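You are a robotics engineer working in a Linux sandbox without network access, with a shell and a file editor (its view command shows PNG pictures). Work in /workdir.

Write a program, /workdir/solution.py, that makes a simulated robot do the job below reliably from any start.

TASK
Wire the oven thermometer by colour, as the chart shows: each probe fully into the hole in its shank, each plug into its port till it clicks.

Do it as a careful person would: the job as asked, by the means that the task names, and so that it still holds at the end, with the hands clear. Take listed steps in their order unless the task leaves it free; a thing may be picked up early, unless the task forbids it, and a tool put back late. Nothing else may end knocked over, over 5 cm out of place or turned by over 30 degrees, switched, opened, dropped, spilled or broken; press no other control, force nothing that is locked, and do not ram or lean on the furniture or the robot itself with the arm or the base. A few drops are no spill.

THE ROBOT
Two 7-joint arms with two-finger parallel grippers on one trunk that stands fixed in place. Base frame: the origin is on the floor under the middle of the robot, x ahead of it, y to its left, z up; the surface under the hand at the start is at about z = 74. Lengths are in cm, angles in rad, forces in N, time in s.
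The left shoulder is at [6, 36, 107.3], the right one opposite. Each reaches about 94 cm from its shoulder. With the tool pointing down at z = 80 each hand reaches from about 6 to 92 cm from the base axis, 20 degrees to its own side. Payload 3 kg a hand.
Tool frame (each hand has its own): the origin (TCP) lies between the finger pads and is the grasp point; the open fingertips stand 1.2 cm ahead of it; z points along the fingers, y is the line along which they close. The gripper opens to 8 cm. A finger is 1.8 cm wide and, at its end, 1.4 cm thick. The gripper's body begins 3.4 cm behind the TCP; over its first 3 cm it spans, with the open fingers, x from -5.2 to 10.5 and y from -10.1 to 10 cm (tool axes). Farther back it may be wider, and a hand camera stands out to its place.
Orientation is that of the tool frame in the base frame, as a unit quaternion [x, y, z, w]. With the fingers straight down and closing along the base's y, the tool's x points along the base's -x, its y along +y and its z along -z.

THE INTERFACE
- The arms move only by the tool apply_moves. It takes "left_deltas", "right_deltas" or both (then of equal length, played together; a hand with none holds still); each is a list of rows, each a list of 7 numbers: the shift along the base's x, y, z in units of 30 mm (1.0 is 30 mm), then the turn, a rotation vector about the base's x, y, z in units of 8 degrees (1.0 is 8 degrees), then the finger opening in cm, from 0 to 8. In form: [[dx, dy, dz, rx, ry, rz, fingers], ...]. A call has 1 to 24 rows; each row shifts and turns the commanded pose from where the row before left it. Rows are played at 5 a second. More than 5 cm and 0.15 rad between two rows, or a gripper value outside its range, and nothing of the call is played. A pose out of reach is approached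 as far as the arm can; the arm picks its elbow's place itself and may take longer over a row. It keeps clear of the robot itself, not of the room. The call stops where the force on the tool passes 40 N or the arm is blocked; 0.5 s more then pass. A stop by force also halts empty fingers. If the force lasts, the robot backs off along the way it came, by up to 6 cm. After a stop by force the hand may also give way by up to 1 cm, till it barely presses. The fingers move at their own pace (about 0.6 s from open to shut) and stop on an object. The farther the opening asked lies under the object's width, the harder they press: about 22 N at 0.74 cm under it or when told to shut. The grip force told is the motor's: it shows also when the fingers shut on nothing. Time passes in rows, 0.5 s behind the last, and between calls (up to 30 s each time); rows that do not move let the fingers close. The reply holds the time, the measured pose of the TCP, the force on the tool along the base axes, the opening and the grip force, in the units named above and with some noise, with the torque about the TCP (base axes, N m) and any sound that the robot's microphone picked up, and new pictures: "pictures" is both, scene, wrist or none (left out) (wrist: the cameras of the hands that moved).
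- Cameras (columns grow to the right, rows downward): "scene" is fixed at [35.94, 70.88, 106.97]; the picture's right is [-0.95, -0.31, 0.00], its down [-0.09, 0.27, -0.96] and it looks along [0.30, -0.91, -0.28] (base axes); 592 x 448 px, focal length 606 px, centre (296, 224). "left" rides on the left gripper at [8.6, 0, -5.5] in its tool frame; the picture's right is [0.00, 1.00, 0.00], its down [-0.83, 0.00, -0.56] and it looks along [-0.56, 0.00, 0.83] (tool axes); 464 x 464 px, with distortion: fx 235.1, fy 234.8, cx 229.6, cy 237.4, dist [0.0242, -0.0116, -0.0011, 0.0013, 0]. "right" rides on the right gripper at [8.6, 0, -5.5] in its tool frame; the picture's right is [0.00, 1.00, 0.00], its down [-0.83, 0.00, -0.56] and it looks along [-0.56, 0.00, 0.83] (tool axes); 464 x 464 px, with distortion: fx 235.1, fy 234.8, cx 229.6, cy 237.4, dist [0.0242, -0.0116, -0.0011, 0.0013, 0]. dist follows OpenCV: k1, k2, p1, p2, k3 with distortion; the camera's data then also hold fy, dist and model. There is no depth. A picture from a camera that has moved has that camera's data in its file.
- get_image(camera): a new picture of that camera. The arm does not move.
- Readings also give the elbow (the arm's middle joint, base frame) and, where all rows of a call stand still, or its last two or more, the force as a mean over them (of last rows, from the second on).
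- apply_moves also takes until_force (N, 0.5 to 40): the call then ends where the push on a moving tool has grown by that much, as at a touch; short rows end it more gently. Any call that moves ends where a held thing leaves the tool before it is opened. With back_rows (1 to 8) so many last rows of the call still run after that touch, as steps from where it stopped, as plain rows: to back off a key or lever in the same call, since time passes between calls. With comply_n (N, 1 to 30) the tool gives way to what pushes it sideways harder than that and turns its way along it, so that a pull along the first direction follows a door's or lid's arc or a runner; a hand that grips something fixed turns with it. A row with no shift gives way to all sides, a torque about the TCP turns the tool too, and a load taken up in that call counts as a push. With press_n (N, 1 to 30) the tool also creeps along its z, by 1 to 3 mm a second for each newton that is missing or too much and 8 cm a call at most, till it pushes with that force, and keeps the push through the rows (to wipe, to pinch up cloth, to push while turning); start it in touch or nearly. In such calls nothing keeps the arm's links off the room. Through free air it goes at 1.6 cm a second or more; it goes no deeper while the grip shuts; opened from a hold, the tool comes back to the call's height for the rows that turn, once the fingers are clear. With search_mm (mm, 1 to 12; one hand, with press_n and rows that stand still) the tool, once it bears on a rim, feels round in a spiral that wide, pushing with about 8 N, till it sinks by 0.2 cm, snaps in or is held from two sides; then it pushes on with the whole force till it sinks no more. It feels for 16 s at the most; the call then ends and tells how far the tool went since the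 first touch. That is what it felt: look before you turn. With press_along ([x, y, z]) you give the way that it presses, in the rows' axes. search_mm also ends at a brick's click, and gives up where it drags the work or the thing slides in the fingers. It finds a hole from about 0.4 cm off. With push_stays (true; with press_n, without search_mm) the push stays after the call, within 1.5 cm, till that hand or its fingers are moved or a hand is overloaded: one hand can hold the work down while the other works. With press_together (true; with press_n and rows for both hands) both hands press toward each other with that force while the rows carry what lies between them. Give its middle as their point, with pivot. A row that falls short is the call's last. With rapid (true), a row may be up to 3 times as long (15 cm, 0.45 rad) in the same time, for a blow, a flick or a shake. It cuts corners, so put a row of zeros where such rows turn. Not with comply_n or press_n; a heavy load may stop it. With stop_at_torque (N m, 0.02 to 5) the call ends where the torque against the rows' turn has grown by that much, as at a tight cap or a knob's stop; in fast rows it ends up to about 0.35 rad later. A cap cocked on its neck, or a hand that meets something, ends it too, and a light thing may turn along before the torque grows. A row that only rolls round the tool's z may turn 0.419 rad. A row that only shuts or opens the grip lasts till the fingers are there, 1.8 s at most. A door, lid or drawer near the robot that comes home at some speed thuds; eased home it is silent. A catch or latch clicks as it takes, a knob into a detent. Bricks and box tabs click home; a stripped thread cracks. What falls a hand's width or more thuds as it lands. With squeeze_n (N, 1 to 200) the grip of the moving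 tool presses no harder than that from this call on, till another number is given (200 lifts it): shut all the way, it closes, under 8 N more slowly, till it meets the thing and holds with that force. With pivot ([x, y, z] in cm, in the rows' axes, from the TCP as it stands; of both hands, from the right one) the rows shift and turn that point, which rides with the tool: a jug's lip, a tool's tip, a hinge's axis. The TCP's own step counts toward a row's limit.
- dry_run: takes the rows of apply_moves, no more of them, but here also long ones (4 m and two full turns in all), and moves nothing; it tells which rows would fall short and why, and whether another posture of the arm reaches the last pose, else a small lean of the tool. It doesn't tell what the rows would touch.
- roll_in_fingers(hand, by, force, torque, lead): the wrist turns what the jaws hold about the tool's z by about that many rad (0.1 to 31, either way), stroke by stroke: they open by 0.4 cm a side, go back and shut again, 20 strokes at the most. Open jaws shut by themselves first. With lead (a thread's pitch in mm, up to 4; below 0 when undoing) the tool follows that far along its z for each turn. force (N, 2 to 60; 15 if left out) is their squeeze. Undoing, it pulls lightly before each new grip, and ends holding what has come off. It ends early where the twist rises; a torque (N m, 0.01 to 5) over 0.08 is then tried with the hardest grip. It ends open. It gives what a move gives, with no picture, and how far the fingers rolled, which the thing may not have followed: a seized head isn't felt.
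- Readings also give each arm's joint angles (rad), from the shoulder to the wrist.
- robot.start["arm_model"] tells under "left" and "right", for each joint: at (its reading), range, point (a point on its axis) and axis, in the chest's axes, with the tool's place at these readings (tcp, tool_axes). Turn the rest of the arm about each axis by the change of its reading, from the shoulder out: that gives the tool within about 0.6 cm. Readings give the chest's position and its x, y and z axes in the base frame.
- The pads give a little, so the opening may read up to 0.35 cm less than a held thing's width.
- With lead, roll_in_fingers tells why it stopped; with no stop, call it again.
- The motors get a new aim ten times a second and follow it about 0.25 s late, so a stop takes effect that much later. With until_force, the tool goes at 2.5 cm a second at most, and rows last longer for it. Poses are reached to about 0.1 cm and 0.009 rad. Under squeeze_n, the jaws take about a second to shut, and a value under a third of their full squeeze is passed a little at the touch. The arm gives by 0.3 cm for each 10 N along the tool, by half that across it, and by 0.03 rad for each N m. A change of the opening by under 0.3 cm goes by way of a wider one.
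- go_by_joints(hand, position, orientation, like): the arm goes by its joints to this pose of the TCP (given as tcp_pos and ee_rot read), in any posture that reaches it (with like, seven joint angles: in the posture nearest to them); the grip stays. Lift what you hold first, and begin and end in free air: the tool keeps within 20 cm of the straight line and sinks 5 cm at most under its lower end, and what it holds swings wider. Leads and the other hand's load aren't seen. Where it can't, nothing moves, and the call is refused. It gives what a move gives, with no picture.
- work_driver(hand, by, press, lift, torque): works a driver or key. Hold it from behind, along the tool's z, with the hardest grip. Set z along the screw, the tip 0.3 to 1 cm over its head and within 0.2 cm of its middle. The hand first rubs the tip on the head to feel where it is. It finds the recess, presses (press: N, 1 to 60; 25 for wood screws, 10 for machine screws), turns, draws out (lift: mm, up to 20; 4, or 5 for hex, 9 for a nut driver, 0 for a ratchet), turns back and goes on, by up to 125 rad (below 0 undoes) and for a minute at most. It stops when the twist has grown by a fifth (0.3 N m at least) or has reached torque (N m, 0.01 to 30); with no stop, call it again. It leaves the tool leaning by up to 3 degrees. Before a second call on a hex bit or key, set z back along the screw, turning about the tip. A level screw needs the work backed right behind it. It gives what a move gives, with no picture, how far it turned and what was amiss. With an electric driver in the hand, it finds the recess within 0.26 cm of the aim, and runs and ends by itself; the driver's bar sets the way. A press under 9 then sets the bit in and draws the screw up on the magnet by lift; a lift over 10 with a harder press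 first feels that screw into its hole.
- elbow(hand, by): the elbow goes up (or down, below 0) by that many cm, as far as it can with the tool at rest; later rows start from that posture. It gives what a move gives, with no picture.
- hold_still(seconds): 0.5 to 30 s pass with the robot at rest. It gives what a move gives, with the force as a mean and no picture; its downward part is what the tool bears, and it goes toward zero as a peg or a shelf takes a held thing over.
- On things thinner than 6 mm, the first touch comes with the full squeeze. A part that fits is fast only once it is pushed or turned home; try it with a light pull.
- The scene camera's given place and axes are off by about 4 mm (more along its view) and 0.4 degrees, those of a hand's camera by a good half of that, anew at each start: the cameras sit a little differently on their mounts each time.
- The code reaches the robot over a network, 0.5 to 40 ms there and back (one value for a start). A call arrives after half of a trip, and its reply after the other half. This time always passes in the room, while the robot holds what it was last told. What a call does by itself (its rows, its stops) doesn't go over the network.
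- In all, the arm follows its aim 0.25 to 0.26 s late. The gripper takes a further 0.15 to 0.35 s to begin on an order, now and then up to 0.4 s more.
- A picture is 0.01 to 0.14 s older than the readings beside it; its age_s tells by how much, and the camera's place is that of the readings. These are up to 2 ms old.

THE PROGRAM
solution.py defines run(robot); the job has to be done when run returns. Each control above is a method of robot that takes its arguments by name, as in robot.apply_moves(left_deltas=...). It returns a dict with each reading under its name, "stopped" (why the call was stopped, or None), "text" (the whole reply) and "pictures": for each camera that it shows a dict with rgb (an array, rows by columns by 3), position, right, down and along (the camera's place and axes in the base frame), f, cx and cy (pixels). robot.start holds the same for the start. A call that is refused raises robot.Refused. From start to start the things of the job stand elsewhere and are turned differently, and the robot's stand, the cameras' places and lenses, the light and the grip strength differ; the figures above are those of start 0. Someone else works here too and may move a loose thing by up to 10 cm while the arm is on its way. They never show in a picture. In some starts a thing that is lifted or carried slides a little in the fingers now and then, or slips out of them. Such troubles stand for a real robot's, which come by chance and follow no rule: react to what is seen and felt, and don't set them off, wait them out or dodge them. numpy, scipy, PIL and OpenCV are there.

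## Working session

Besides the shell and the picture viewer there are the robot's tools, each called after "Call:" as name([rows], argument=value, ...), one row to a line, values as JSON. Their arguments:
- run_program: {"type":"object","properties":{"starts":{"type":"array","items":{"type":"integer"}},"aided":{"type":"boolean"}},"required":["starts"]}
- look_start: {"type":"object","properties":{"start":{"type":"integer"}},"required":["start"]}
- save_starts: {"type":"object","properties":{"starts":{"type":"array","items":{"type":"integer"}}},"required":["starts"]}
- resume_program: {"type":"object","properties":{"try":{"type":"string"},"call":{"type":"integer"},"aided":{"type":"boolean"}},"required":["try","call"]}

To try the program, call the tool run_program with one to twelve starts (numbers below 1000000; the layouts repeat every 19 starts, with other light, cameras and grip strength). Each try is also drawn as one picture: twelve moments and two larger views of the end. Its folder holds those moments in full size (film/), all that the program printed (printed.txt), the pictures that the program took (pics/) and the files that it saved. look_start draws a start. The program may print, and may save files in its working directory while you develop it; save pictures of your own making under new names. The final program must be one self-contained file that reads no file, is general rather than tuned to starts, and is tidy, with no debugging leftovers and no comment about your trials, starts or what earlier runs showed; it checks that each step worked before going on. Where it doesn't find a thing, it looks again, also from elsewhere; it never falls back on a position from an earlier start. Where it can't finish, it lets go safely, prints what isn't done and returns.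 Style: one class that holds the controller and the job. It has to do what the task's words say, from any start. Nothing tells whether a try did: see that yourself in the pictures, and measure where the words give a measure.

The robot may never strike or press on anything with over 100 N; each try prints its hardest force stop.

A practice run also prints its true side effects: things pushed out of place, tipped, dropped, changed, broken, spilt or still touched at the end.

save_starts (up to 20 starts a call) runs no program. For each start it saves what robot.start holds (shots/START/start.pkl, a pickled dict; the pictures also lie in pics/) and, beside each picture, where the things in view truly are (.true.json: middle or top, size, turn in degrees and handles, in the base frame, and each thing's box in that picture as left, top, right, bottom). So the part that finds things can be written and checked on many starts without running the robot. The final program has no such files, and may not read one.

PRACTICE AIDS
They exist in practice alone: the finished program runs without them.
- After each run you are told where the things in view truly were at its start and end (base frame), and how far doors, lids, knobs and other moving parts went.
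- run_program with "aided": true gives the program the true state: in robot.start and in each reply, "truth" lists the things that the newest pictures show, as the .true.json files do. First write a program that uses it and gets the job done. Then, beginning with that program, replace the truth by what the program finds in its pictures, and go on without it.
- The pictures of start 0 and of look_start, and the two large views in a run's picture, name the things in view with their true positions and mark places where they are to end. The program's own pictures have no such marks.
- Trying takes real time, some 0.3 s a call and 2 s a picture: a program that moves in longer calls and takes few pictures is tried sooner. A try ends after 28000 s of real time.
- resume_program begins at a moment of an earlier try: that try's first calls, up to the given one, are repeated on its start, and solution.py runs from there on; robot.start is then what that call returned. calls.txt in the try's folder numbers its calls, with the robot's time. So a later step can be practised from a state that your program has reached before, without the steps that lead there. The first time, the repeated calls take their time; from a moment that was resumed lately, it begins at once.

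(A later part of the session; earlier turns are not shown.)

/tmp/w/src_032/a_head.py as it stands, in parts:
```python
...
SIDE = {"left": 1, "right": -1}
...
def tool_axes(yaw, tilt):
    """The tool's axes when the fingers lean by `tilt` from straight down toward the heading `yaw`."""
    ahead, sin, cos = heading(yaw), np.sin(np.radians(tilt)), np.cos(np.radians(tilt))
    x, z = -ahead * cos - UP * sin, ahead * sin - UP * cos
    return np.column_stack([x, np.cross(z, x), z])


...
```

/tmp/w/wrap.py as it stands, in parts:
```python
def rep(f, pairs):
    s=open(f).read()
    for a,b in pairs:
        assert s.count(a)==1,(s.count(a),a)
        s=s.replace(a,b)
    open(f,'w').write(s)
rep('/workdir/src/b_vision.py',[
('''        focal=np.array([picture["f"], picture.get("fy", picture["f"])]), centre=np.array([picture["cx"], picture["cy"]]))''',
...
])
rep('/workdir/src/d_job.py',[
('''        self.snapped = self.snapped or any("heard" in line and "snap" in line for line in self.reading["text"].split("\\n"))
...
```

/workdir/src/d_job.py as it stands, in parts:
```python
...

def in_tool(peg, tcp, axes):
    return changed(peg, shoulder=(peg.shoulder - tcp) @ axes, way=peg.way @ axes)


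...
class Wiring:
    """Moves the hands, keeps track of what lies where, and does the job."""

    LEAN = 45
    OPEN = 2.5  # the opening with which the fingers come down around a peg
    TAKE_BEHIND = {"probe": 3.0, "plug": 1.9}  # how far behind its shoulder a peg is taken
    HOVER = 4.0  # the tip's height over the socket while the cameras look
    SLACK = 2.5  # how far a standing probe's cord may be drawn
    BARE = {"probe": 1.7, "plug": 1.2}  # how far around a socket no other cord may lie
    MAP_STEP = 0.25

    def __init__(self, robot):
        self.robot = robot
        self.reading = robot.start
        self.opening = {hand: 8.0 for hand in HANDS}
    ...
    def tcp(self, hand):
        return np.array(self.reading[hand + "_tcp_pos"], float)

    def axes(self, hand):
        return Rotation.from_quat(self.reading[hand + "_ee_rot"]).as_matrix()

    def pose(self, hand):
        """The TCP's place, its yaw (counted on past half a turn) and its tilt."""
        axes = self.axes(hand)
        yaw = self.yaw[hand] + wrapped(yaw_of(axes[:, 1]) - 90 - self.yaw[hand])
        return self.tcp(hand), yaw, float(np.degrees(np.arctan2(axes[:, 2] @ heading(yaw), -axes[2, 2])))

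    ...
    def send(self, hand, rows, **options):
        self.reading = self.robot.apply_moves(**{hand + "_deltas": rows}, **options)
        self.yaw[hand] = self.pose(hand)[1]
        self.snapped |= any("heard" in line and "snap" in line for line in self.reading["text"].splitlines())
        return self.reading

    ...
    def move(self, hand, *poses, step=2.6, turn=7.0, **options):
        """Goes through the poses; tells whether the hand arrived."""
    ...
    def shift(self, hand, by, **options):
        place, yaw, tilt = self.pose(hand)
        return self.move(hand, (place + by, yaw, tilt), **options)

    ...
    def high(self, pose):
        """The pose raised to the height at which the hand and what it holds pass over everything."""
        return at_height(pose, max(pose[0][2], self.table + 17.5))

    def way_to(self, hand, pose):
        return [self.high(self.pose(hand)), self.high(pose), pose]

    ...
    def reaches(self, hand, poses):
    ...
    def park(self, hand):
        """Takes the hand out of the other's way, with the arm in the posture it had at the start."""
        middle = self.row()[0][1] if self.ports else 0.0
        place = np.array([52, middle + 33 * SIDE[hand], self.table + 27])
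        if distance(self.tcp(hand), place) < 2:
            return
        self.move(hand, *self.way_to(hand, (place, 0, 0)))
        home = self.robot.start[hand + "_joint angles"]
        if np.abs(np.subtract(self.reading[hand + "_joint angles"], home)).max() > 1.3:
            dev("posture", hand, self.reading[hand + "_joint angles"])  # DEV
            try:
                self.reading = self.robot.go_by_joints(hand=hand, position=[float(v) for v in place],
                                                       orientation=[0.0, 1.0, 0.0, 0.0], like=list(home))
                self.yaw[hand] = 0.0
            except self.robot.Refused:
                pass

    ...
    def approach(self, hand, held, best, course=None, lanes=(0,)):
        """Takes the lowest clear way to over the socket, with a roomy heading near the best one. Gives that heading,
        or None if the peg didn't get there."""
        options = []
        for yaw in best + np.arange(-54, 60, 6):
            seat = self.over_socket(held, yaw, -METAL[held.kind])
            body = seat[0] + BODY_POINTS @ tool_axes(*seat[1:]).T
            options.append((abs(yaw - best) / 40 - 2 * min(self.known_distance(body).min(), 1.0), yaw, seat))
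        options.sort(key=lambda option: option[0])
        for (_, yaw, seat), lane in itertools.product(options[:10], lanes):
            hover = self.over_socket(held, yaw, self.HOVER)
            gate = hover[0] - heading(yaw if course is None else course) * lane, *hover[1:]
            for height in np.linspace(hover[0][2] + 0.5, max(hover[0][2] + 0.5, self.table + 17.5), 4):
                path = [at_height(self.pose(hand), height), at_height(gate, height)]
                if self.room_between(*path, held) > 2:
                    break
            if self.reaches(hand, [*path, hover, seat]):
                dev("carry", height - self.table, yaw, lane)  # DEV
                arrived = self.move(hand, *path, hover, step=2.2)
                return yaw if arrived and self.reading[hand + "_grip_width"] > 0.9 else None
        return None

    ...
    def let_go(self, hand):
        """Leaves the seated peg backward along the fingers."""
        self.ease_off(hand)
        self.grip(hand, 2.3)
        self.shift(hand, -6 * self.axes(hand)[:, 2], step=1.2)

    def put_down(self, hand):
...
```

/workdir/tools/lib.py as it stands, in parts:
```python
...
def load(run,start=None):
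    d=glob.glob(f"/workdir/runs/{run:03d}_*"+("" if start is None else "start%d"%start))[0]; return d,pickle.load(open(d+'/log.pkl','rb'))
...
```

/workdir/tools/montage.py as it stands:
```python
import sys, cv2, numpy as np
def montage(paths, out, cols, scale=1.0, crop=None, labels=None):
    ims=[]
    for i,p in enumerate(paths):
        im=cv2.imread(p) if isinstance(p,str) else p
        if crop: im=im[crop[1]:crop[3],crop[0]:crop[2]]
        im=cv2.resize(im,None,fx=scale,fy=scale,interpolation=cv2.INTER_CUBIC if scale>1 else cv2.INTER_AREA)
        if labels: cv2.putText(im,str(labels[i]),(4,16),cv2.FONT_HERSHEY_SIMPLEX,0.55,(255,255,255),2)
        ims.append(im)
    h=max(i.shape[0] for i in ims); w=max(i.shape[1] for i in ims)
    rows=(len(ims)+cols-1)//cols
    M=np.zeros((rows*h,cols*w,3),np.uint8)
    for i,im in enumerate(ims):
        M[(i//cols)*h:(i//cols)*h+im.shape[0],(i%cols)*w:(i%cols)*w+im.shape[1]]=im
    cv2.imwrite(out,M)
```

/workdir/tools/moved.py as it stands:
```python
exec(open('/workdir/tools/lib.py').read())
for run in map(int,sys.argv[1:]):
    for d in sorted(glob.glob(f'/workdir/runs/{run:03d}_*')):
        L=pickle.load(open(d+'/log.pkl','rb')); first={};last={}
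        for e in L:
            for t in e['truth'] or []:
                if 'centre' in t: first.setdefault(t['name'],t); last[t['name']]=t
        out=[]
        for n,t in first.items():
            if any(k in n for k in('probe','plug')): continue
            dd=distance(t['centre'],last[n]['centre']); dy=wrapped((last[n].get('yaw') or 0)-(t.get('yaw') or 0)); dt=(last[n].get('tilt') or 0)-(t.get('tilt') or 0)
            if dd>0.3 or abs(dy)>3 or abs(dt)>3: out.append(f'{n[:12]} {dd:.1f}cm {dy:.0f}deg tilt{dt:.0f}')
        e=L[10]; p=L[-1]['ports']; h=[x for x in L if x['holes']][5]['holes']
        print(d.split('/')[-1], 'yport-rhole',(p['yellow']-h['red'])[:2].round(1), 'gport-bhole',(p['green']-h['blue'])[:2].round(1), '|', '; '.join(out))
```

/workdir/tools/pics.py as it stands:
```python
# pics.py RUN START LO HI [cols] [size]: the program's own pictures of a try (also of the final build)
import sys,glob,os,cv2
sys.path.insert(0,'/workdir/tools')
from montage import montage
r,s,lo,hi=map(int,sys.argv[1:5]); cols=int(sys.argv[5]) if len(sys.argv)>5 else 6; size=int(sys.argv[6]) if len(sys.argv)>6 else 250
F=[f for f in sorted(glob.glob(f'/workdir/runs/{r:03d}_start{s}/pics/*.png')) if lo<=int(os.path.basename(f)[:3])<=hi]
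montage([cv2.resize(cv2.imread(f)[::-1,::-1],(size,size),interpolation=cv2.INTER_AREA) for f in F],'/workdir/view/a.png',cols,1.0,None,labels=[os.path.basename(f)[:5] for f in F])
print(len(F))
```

View /workdir/view/b.png

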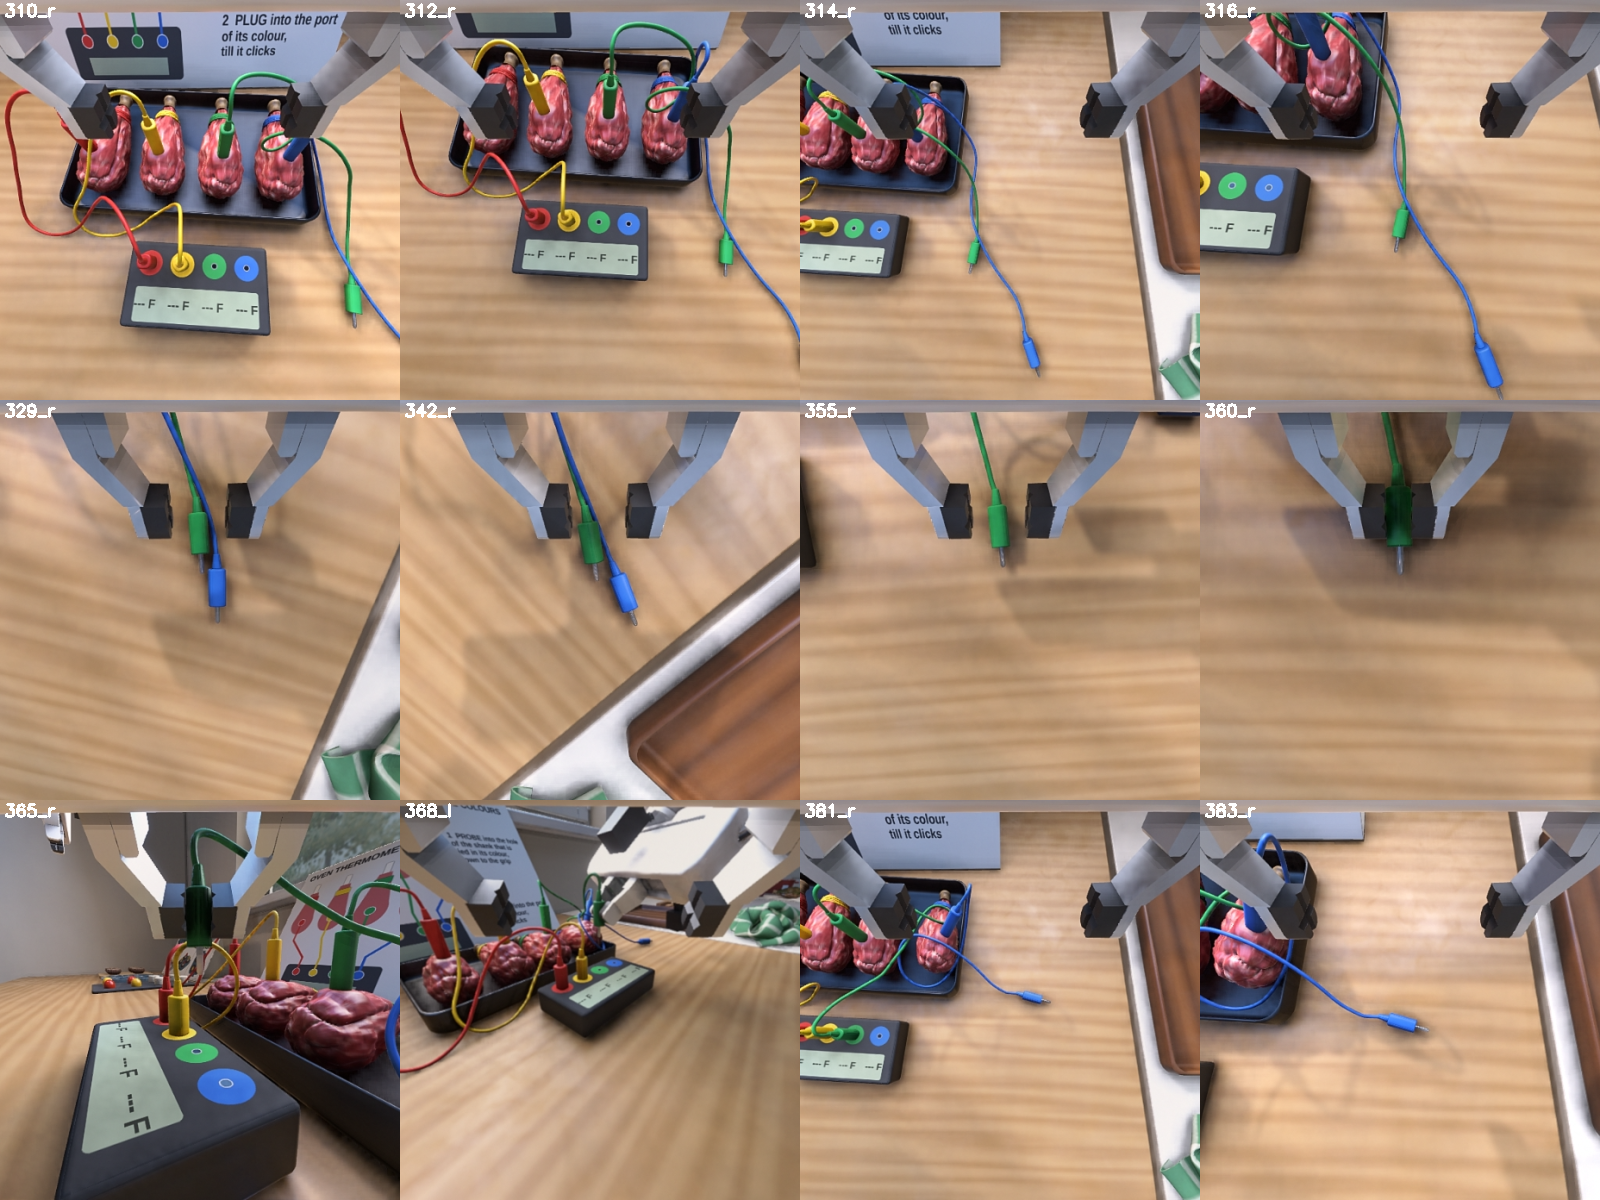

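View /workdir/view/a.png

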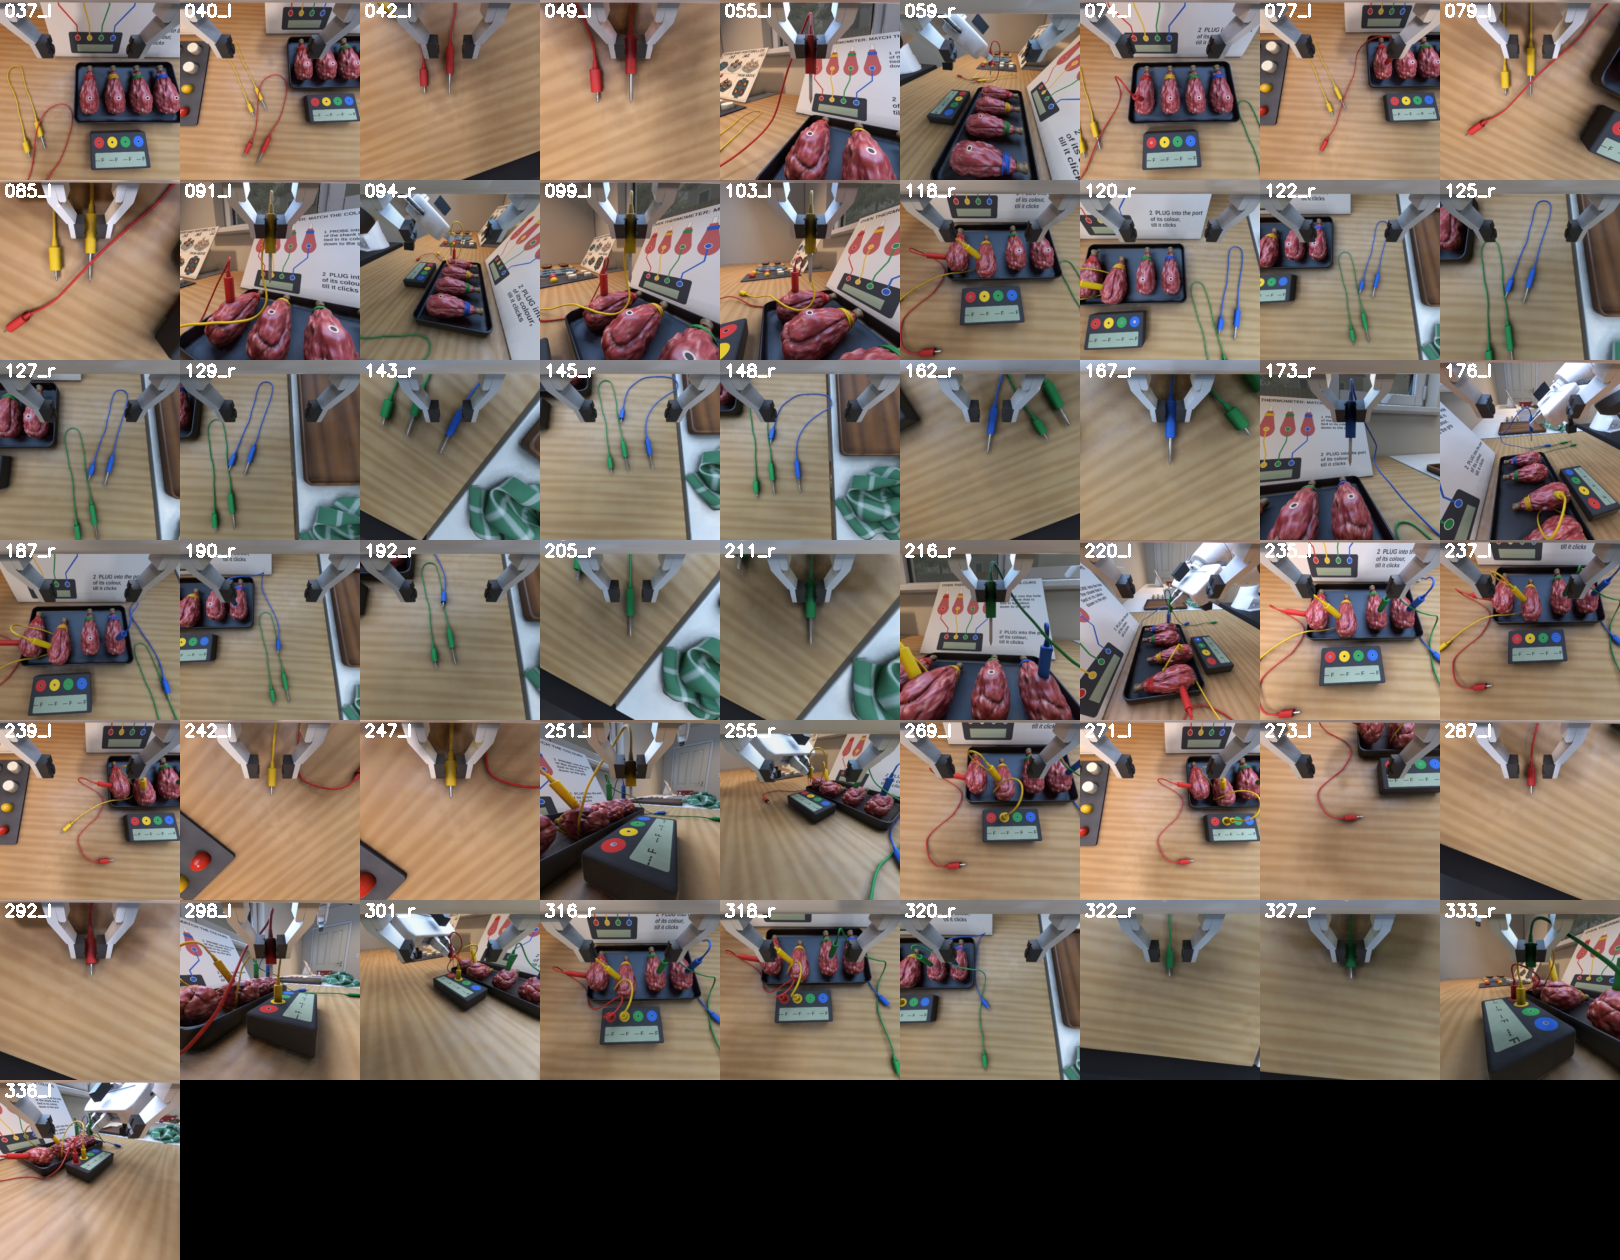

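```bash
cd /workdir && python3 tools/pics.py 32 230 85 120 3 464; sed -n 70,105p runs/032_start230/calls.txt | tr '\n' ';' | sed 's/apply_moves/m/g'; echo; python3 - <<'E'
import json,glob,os,numpy as np
for n in ('091','099','103','118'):
    f=glob.glob(f'/workdir/runs/032_start230/pics/{n}*.json')[0]; j=json.load(open(f)); print(n,j['position'],np.degrees(np.arctan2(j['right'][1],j['right'][0]))-90)
E
python3 tools/brief.py 30 211 110 | sed -n 4p | cut -c1-700; grep -A14 "shed ((0.80 23.07) (0.40 46.47) (inf" runs/030_start211/dev.txt | cut -c1-160
```

```text
7
70 130.3 s m;71 132.2 s m;72 132.9 s m;73 133.0 s dry_run;74 136.7 s m;75 137.4 s m;76 141.3 s m;77 141.4 s dry_run;78 143.1 s m;79 143.8 s m;80 143.9 s dry_run;81 145.4 s m;82 146.1 s m;83 148.0 s m;84 148.7 s m;85 149.4 s m;86 150.1 s m;87 152.8 s m;88 156.6 s m;89 157.5 s m;90 158.6 s m;91 160.1 s m;92 160.8 s m;93 164.0 s go_by_joints;94 167.7 s m;95 168.4 s m;96 170.8 s m;97 171.5 s m;98 173.7 s m;99 174.3 s m;100 177.0 s m;101 177.7 s m;102 179.4 s m;103 180.1 s m;104 181.8 s m;105 182.5 s m;
091 [56.19, 4.45, 88.03] 23.10379729912384
099 [59.02, 0.37, 88.01] 48.23847930480997
103 [61.86, -1.37, 87.94] 66.2725311298108
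118 [55.11, 8.64, 98.3] 0.06302533204417671
 62:yr 0.90 took1.15 C17/23/19 W29/78/4 fit0.57/0.54/1.58 p+1.4b2.99 T1.5 C17/46/0 T0.8 <[79 145s] shed ((0.80 23.07) (0.40 46.47))> C17/64/0 T- <[82 147s] shed ((0.80 23.07) (0.40 46.47) (inf 64.47))> sock0.91/0.06 aim0.07 met1.47 push(0.04,3.63,2N) e2 <[91 162s] short left ([63.89  3.83 87.01] 64.40 46.50) ([64.3   4.6  86.36] 64.40 46.50) (1.61 1.43 -1.30 1.60> 162s] 
[82 147s] shed ((0.80 23.07) (0.40 46.47) (inf 64.47))
[82 147s] socket 0.91 [0.04 0.05 0.  ]
[86 151s] aimed [ 0.07 -0.02  0.35]
[87 154s] met [ 0.02 -0.12] 1.47 [-1.7 -0.3  2.5]
[88 158s] pushed [ 0.04 -0.01] 3.63 True [0.6 0.  1.5]
[89 159s] ease [-0.2  0.8  1.6]
[91 162s] short left ([63.89  3.83 87.01] 64.40 46.50) ([64.3   4.6  86.36] 64.40 46.50) (1.61 1.43 -1.30 1.60 0.58 1.09 1.50)
[91 162s] RESULT yellow probe True True
[92 162s] short left ([ 52.    41.48 100.99] 0 0) ([64.3   4.59 86.47] 64.40 46.50) (1.61 1.43 -1.30 1.60 0.58 1.09 1.49)
[92 162s] posture left (1.61 1.43 -1.30 1.60 0.58 1.09 1.49)
[97 174s] uncover blue ()
[101 180s] found blue probe 0 0.76 [ 54.62 -22.13  74.61] -18.16  crowding [0. 0. 0. 0.] flat True handy True
[107 189s] took 1.14 0.78 [ 1.28 -0.05  2.81] [ 0.71 -0.01  0.71] 
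[109 192s] carry 16.92 -11.12 13
[113 200s] watch 29 90 5.54
```

View /workdir/view/a.png

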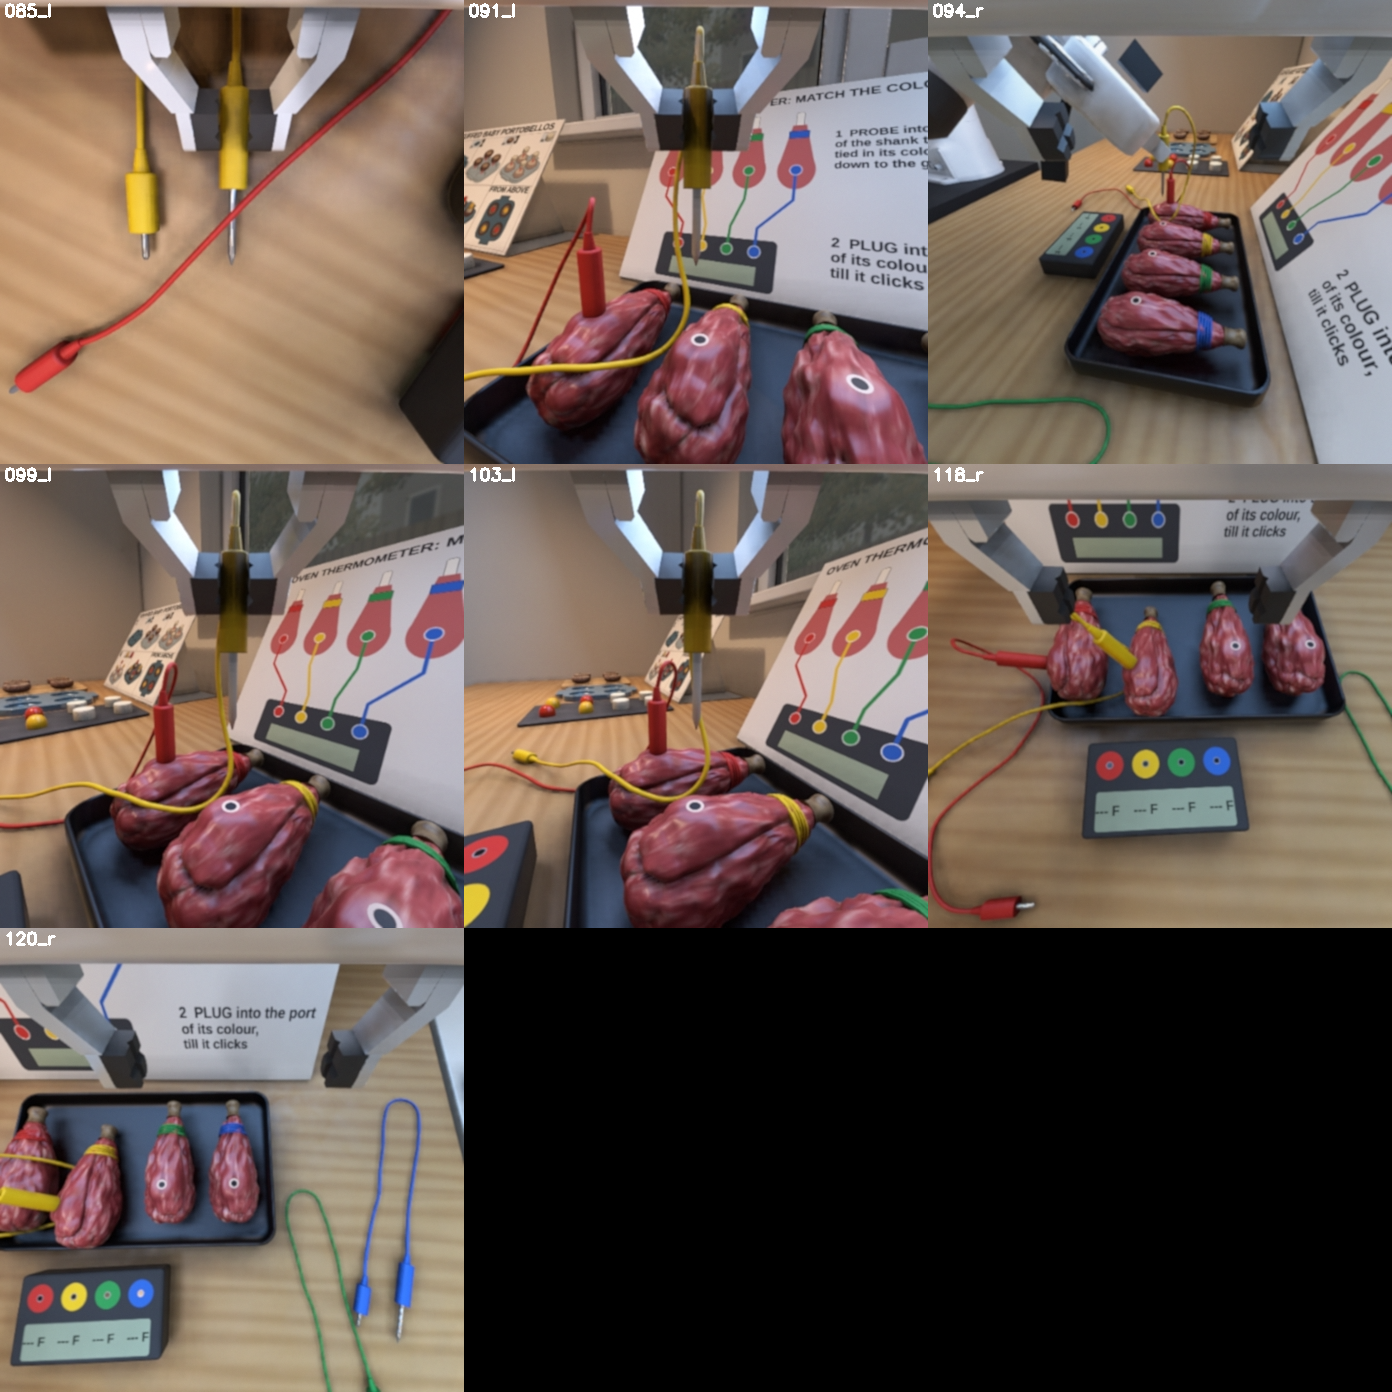

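```bash
cd /workdir && grep -h -B2 "posture" runs/0{27,28,29,30,31}_*/dev.txt | grep short | cut -c1-150; echo; grep -c posture runs/030_*/dev.txt | tr '\n' ' '; python3 tools/moved.py 24 17 11 | cut -d'|' -f1,2 | grep -E "tilt[1-9]" | sed 's/yport.*|//' ; cat > solution.py <<'E'
import numpy as np
def run(robot):
    print({k: v for k, v in robot.start.items() if k.startswith("left") and "elbow" not in k})
    for cam in ("scene", "right", "left"):
        r = robot.get_image(camera=cam)
        print([(t["name"], t.get("centre"), t.get("tilt")) for t in r["truth"] if "shank" in t["name"] or t["name"] in ("red probe", "yellow probe", "blue probe")])
E
```

```text
[193 334s] unreached right ([ 63.85 -10.88  82.89] 18.00 48.72) right hand would fall short: row 4 (row 4: joint 6 at its end (1 is at the shoulder); 
[194 334s] unreached right ([ 63.82 -10.78  82.89] 12.00 48.72) right hand would fall short: row 4 (row 4: joint 6 at its end (1 is at the shoulder); 
[195 334s] unreached right ([ 63.89 -10.99  82.89] 24.00 48.72) right hand would fall short: row 4 (row 4: joint 6 at its end (1 is at the shoulder); 
[411 707s] short right ([ 52.   -34.22 101.01] 0 0) ([46.19 -5.59 96.25] 14.56 22.35) (0.87 0.27 -0.12 1.98 2.85 -0.56 -2.41)
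[310 545s] short right ([ 52.   -33.15 101.01] 0 0) ([46.39 -3.9  96.05] 15.88 22.63) (0.90 0.30 -0.13 1.94 2.87 -0.57 -2.43)
[267 451s] unreached left ([58.64  6.4  79.11] -36.80 44.84) left hand would fall short: row 4 (row 4: joint 6 at its end (1 is at the shoulder); shor
[268 451s] unreached left ([58.71  6.48 79.11] -42.80 44.84) left hand would fall short: row 4 (row 4: joint 6 at its end (1 is at the shoulder); shor
[269 451s] unreached left ([58.58  6.31 79.11] -30.80 44.84) left hand would fall short: row 3, 4, 5 (row 3: joint 6 at its end (1 is at the shoulder)
[44 82s] unreached right ([79.53  0.4  96.83] 103.02 24) right hand would fall short: row 4, 5 (row 4: the arm is stretched; short by 0.3 cm and 0.017
[312 550s] short right ([ 52.   -33.16 101.  ] 0 0) ([46.83 -4.06 96.08] 15.87 22.74) (0.88 0.30 -0.12 1.93 2.87 -0.57 -2.44)
[329 592s] short right ([ 52.   -34.29 101.01] 0 0) ([46.9  -7.31 96.31] 14.87 21.28) (0.74 0.26 -0.03 1.99 2.85 -0.57 -2.47)
[92 162s] short left ([ 52.    41.48 100.99] 0 0) ([64.3   4.59 86.47] 64.40 46.50) (1.61 1.43 -1.30 1.60 0.58 1.09 1.49)
[76 144s] unreached right ([72.14  3.5  94.91] 90.06 24) right hand would fall short: row 3, 4, 5 (row 3: the arm would meet the other arm; short by 0

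runs/030_start200/dev.txt:3 runs/030_start201/dev.txt:4 runs/030_start202/dev.txt:2 runs/030_start203/dev.txt:0 runs/030_start204/dev.txt:1 runs/030_start205/dev.txt:3 runs/030_start206/dev.txt:2 runs/030_start207/dev.txt:2 runs/030_start208/dev.txt:3 runs/030_start209/dev.txt:1 runs/030_start210/dev.txt:0 runs/030_start211/dev.txt:3 024_start70  green-tied l 2.1cm -25deg tilt47; oven thermom 0.4cm 1deg tilt0
017_start32  green-tied l 2.1cm -22deg tilt53; red-tied lam 2.1cm 2deg tilt0; yellow tomat 9.5cm 0deg tilt0
011_start11  oven thermom 0.4cm 1deg tilt0; red-tied lam 1.7cm -2deg tilt35
```

Call:
resume_program(try="032_start230", call=92, aided=true)

```text
start 230: the program ran to its end; ended at 161 s after 3 calls; force stops 0; side effects: none; picture: runs/033_start230/film.png
truly, at the start (base frame, cm): red probe lead middle [56.5, 25.4, 74.5]; red plug middle [43.8, 31.5, 74.6], turned 64.0 degrees; red probe middle [43.5, 27.2, 74.6], turned 64.0 degrees; yellow probe lead middle [68.1, 36.1, 74.2]; yellow plug middle [54.2, 31.3, 74.6], turned 116.0 degrees; yellow probe middle [57.4, 28.4, 74.6], turned 116.0 degrees; green probe lead middle [56.6, -14.3, 74.2]; green plug middle [41.9, -15.2, 74.6], turned 101.0 degrees; green probe middle [44.2, -18.8, 74.6], turned 101.0 degrees; blue probe lead middle [68.4, -24.2, 74.2]; blue plug middle [54.9, -18.1, 74.6], turned 73.0 degrees; blue probe middle [55.3, -22.4, 74.6], turned 73.0 degrees; blue-tied lamb shank middle [69.5, -4.8, 77.2], turned 1.0 degrees; green-tied lamb shank middle [69.3, 2.0, 77.2], turned 1.0 degrees; oven thermometer middle [54.5, 8.4, 75.6], turned -88.0 degrees; red-tied lamb shank middle [69.1, 15.6, 77.2], turned 1.0 degrees
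truly, at the end (base frame, cm): red probe lead middle [59.3, 23.0, 77.7]; red plug middle [45.3, 21.3, 74.6], turned 6.0 degrees; red probe middle [66.0, 15.5, 80.6], turned 114.0 degrees; yellow probe lead middle [63.8, 16.5, 78.5]; yellow plug middle [54.1, 32.2, 74.6], turned -142.0 degrees; yellow probe middle [66.0, 8.6, 80.6], turned 157.0 degrees; green probe lead middle [56.6, -14.3, 74.2]; green plug middle [41.9, -15.2, 74.6], turned 101.0 degrees; green probe middle [44.2, -18.8, 74.6], turned 101.0 degrees; blue probe lead middle [68.4, -24.2, 74.2]; blue plug middle [54.9, -18.1, 74.6], turned 73.0 degrees; blue probe middle [55.3, -22.4, 74.6], turned 73.0 degrees; green-tied lamb shank middle [69.4, 2.0, 77.2], turned 1.0 degrees; yellow-tied lamb shank middle [69.1, 8.8, 77.2], turned 2.0 degrees; roasting tin middle [69.0, 5.3, 75.4], turned -89.0 degrees; blue-tied lamb shank middle [69.5, -4.8, 77.2], turned 1.0 degrees
{'left_tcp_pos': [64.39, 4.56, 86.34], 'left_ee_rot': [-0.504, 0.775, 0.209, 0.319], 'left_contact_force': [1.0, 0.4, -0.2], 'left_torque': [-0.06, 0.03, 0.0], 'left_grip_width': 2.33, 'left_finger_force': 0.0, 'left_joint angles': [1.539, 1.279, -1.176, 1.595, 0.403, 1.058, 1.611], 'left hand out of reach, approached as far as the arm can': 'row 1 (row 1: the arm would meet the other arm; short by 2.7 cm and 0.0 rad)', "left joints allow a turn about the tool's z of": [5.934, -0.524]}
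[('red probe', [66.0, 15.5, 80.6], 0), ('yellow probe', [66.0, 8.6, 80.6], 0), ('blue probe', [55.3, -22.4, 74.6], 90), ('green-tied lamb shank', [69.4, 2.0, 77.2], 0), ('yellow-tied lamb shank', [69.1, 8.8, 77.2], 0), ('blue-tied lamb shank', [69.5, -4.8, 77.2], 0)]
[('red probe', [66.0, 15.5, 80.6], 0), ('yellow probe', [66.0, 8.6, 80.6], 0), ('blue probe', [55.3, -22.4, 74.6], 90), ('green-tied lamb shank', [69.4, 2.0, 77.2], 0), ('yellow-tied lamb shank', [69.1, 8.8, 77.2], 0), ('blue-tied lamb shank', [69.5, -4.8, 77.2], 0)]
[('red probe', [66.0, 15.5, 80.6], 0), ('yellow probe', [66.0, 8.6, 80.6], 0), ('blue probe', [55.3, -22.4, 74.6], 90), ('green-tied lamb shank', [69.4, 2.0, 77.2], 0), ('yellow-tied lamb shank', [69.1, 8.8, 77.2], 0), ('blue-tied lamb shank', [69.5, -4.8, 77.2], 0)]
```

Call:
resume_program(try="032_start230", call=93, aided=true)

```text
start 230: the program ran to its end; ended at 164 s after 3 calls; force stops 0; side effects: raw shank red tipped; picture: runs/034_start230/film.png
truly, at the start (base frame, cm): red probe lead middle [56.5, 25.4, 74.5]; red plug middle [43.8, 31.5, 74.6], turned 64.0 degrees; red probe middle [43.5, 27.2, 74.6], turned 64.0 degrees; yellow probe lead middle [68.1, 36.1, 74.2]; yellow plug middle [54.2, 31.3, 74.6], turned 116.0 degrees; yellow probe middle [57.4, 28.4, 74.6], turned 116.0 degrees; green probe lead middle [56.6, -14.3, 74.2]; green plug middle [41.9, -15.2, 74.6], turned 101.0 degrees; green probe middle [44.2, -18.8, 74.6], turned 101.0 degrees; blue probe lead middle [68.4, -24.2, 74.2]; blue plug middle [54.9, -18.1, 74.6], turned 73.0 degrees; blue probe middle [55.3, -22.4, 74.6], turned 73.0 degrees; blue-tied lamb shank middle [69.5, -4.8, 77.2], turned 1.0 degrees; green-tied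 lamb shank middle [69.3, 2.0, 77.2], turned 1.0 degrees; oven thermometer middle [54.5, 8.4, 75.6], turned -88.0 degrees; red-tied lamb shank middle [69.1, 15.6, 77.2], turned 1.0 degrees
truly, at the end (base frame, cm): red probe lead middle [59.3, 25.7, 75.5]; red plug middle [45.3, 21.3, 74.6], turned 5.0 degrees; red probe middle [65.3, 20.3, 78.6], turned 152.0 degrees; yellow probe lead middle [64.0, 18.1, 78.0]; yellow plug middle [54.2, 32.3, 74.6], turned -137.0 degrees; yellow probe middle [64.6, 11.7, 80.5], turned 151.0 degrees; green probe lead middle [56.6, -14.3, 74.2]; green plug middle [41.9, -15.2, 74.6], turned 101.0 degrees; green probe middle [44.2, -18.8, 74.6], turned 101.0 degrees; blue probe lead middle [68.4, -24.2, 74.2]; blue plug middle [54.9, -18.1, 74.6], turned 73.0 degrees; blue probe middle [55.3, -22.4, 74.6], turned 73.0 degrees; red tomato half middle [53.5, 50.3, 75.7], turned 90.0 degrees; yellow tomato half middle [60.1, 50.3, 75.7], turned 90.0 degrees; yellow tomato half middle [53.5, 57.1, 75.7], turned 90.0 degrees; goat cheese round middle [66.8, 50.3, 75.7], turned -120.0 degrees
{'left_tcp_pos': [51.97, 41.5, 101.06], 'left_ee_rot': [0.0, 1.0, 0.001, 0.0], 'left_contact_force': [-0.8, 0.5, 0.5], 'left_torque': [0.03, 0.01, -0.01], 'left_grip_width': 2.3, 'left_finger_force': 0.1, 'left_joint angles': [-0.005, -0.175, -0.112, 2.435, -0.026, 0.88, -0.098]}
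[('red probe', [65.3, 20.3, 78.6], 69), ('yellow probe', [64.6, 11.7, 80.5], 32), ('blue probe', [55.3, -22.4, 74.6], 90)]
[('red probe', [65.3, 20.3, 78.6], 69), ('yellow probe', [64.6, 11.7, 80.5], 32), ('blue probe', [55.3, -22.4, 74.6], 90)]
[('red probe', [65.3, 20.3, 78.6], 69), ('yellow probe', [64.6, 11.7, 80.5], 32), ('blue probe', [55.3, -22.4, 74.6], 90)]
```

```bash
cd /workdir; cat > /tmp/w/t3.py <<'E'
exec(open('/tmp/w/wrap.py').read().split("rep('/workdir")[0])
rep('/workdir/src/d_job.py',[
('''        """Takes the hand out of the other's way, with the arm in the posture it had at the start."""
''','''        """Takes the hand out of the other's way, with the arm in the posture it had at the start. A move by the
        joints swings wide, so it begins only high over everything."""
'''),
('''        self.move(hand, *self.way_to(hand, (place, 0, 0)))
        home = self.robot.start[hand + "_joint angles"]
        if np.abs(np.subtract(self.reading[hand + "_joint angles"], home)).max() > 1.3:
''','''        for share in (1, 0.6, 0.2):
            over, yaw, tilt = self.high(self.pose(hand))
            self.move(hand, (over, share * yaw, tilt), (place, 0, 0))
            if self.tcp(hand)[2] > over[2] - 1:
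                break
        else:
            return
        home = self.robot.start[hand + "_joint angles"]
        if np.abs(np.subtract(self.reading[hand + "_joint angles"], home)).max() > 1.3:
'''),
('''        """Takes the lowest clear way to over the socket, with a roomy heading near the best one. Gives that heading,
        or None if the peg didn't get there."""
        options = []
        for yaw in best + np.arange(-54, 60, 6):
''','''        """Takes the lowest clear way to over the socket, with a roomy heading near the best one that lets the hand
        get away again. Gives that heading, or None if the peg didn't get there."""
        options, yaws = [], best + np.arange(-54, 60, 6)
        for yaw in yaws[yaws * SIDE[hand] < self.ACROSS]:
'''),
('''            if self.reaches(hand, [*path, hover, seat]):
''','''            if self.reaches(hand, [*path, hover, seat, drawn_back(seat), self.high(drawn_back(seat))]):
'''),
('''        self.shift(hand, -6 * self.axes(hand)[:, 2], step=1.2)
''','''        self.move(hand, drawn_back(self.pose(hand)), step=1.2)
'''),
('''def in_tool(peg, tcp, axes):''','''def drawn_back(pose):
    """The pose from which the fingers are just clear of what they held."""
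    return pose[0] - 6 * tool_axes(pose[1], pose[2])[:, 2], pose[1], pose[2]


def in_tool(peg, tcp, axes):'''),
('''    HOVER = 4.0  #''','''    ACROSS = 48  # with the fingers turned farther outward than this, the arm lies across the other's way
    HOVER = 4.0  #'''),
])
E
python3 /tmp/w/t3.py; tail -1 runs/032_start230/calls.txt; tail -1 runs/032_start228/calls.txt; cat > solution.py <<'E'
def run(robot):
    for cam in ("scene", "right", "left"):
        r = robot.get_image(camera=cam)
        print([(t["name"], t.get("centre"), t.get("tilt"), t.get("yaw")) for t in r["truth"] if "shank" in t["name"] or t["name"] in ("red probe", "yellow probe", "blue probe")])
E
```

```text
365 644.4 s apply_moves
392 708.5 s apply_moves
```

Call:
resume_program(try="032_start230", call=365, aided=true)

```text
start 230: the program ran to its end; ended at 644 s after 3 calls; force stops 0; side effects: none; picture: runs/035_start230/film.png
truly, at the start (base frame, cm): red probe lead middle [56.5, 25.4, 74.5]; red plug middle [43.8, 31.5, 74.6], turned 64.0 degrees; red probe middle [43.5, 27.2, 74.6], turned 64.0 degrees; yellow probe lead middle [68.1, 36.1, 74.2]; yellow plug middle [54.2, 31.3, 74.6], turned 116.0 degrees; yellow probe middle [57.4, 28.4, 74.6], turned 116.0 degrees; green probe lead middle [56.6, -14.3, 74.2]; green plug middle [41.9, -15.2, 74.6], turned 101.0 degrees; green probe middle [44.2, -18.8, 74.6], turned 101.0 degrees; blue probe lead middle [68.4, -24.2, 74.2]; blue plug middle [54.9, -18.1, 74.6], turned 73.0 degrees; blue probe middle [55.3, -22.4, 74.6], turned 73.0 degrees; blue-tied lamb shank middle [69.5, -4.8, 77.2], turned 1.0 degrees; green-tied lamb shank middle [69.3, 2.0, 77.2], turned 1.0 degrees; oven thermometer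 middle [54.5, 8.4, 75.6], turned -88.0 degrees; red-tied lamb shank middle [69.1, 15.6, 77.2], turned 1.0 degrees
truly, at the end (base frame, cm): red probe lead middle [62.2, 19.3, 77.9]; red plug middle [56.1, 13.0, 78.3], turned -152.0 degrees; red probe middle [65.9, 20.3, 78.7], turned 156.0 degrees; yellow probe lead middle [63.5, 12.4, 81.1]; yellow plug middle [56.2, 9.9, 78.3], turned -152.0 degrees; yellow probe middle [64.6, 11.7, 80.5], turned 151.0 degrees; green probe lead middle [62.1, -2.0, 79.4]; green plug middle [56.2, 6.8, 78.3], turned -28.0 degrees; green probe middle [66.2, 1.9, 80.6], turned 96.0 degrees; blue probe lead middle [63.2, -5.4, 81.0]; blue plug middle [56.3, 3.7, 78.3], turned 160.0 degrees; blue probe middle [66.3, -4.9, 80.6], turned 80.0 degrees; red tomato half middle [53.5, 50.3, 75.7], turned 90.0 degrees; yellow tomato half middle [60.1, 50.3, 75.7], turned 90.0 degrees; yellow tomato half middle [53.5, 57.1, 75.7], turned 90.0 degrees; goat cheese round middle [66.8, 50.3, 75.7], turned -120.0 degrees
[('red probe', [65.9, 20.3, 78.7], 69, 156.0), ('yellow probe', [64.6, 11.7, 80.5], 32, 151.0), ('blue probe', [66.3, -4.9, 80.6], 0, 80.0)]
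[('red probe', [65.9, 20.3, 78.7], 69, 156.0), ('yellow probe', [64.6, 11.7, 80.5], 32, 151.0), ('blue probe', [66.3, -4.9, 80.6], 0, 80.0)]
[('red probe', [65.9, 20.3, 78.7], 69, 156.0), ('yellow probe', [64.6, 11.7, 80.5], 32, 151.0), ('blue probe', [66.3, -4.9, 80.6], 0, 80.0)]
```

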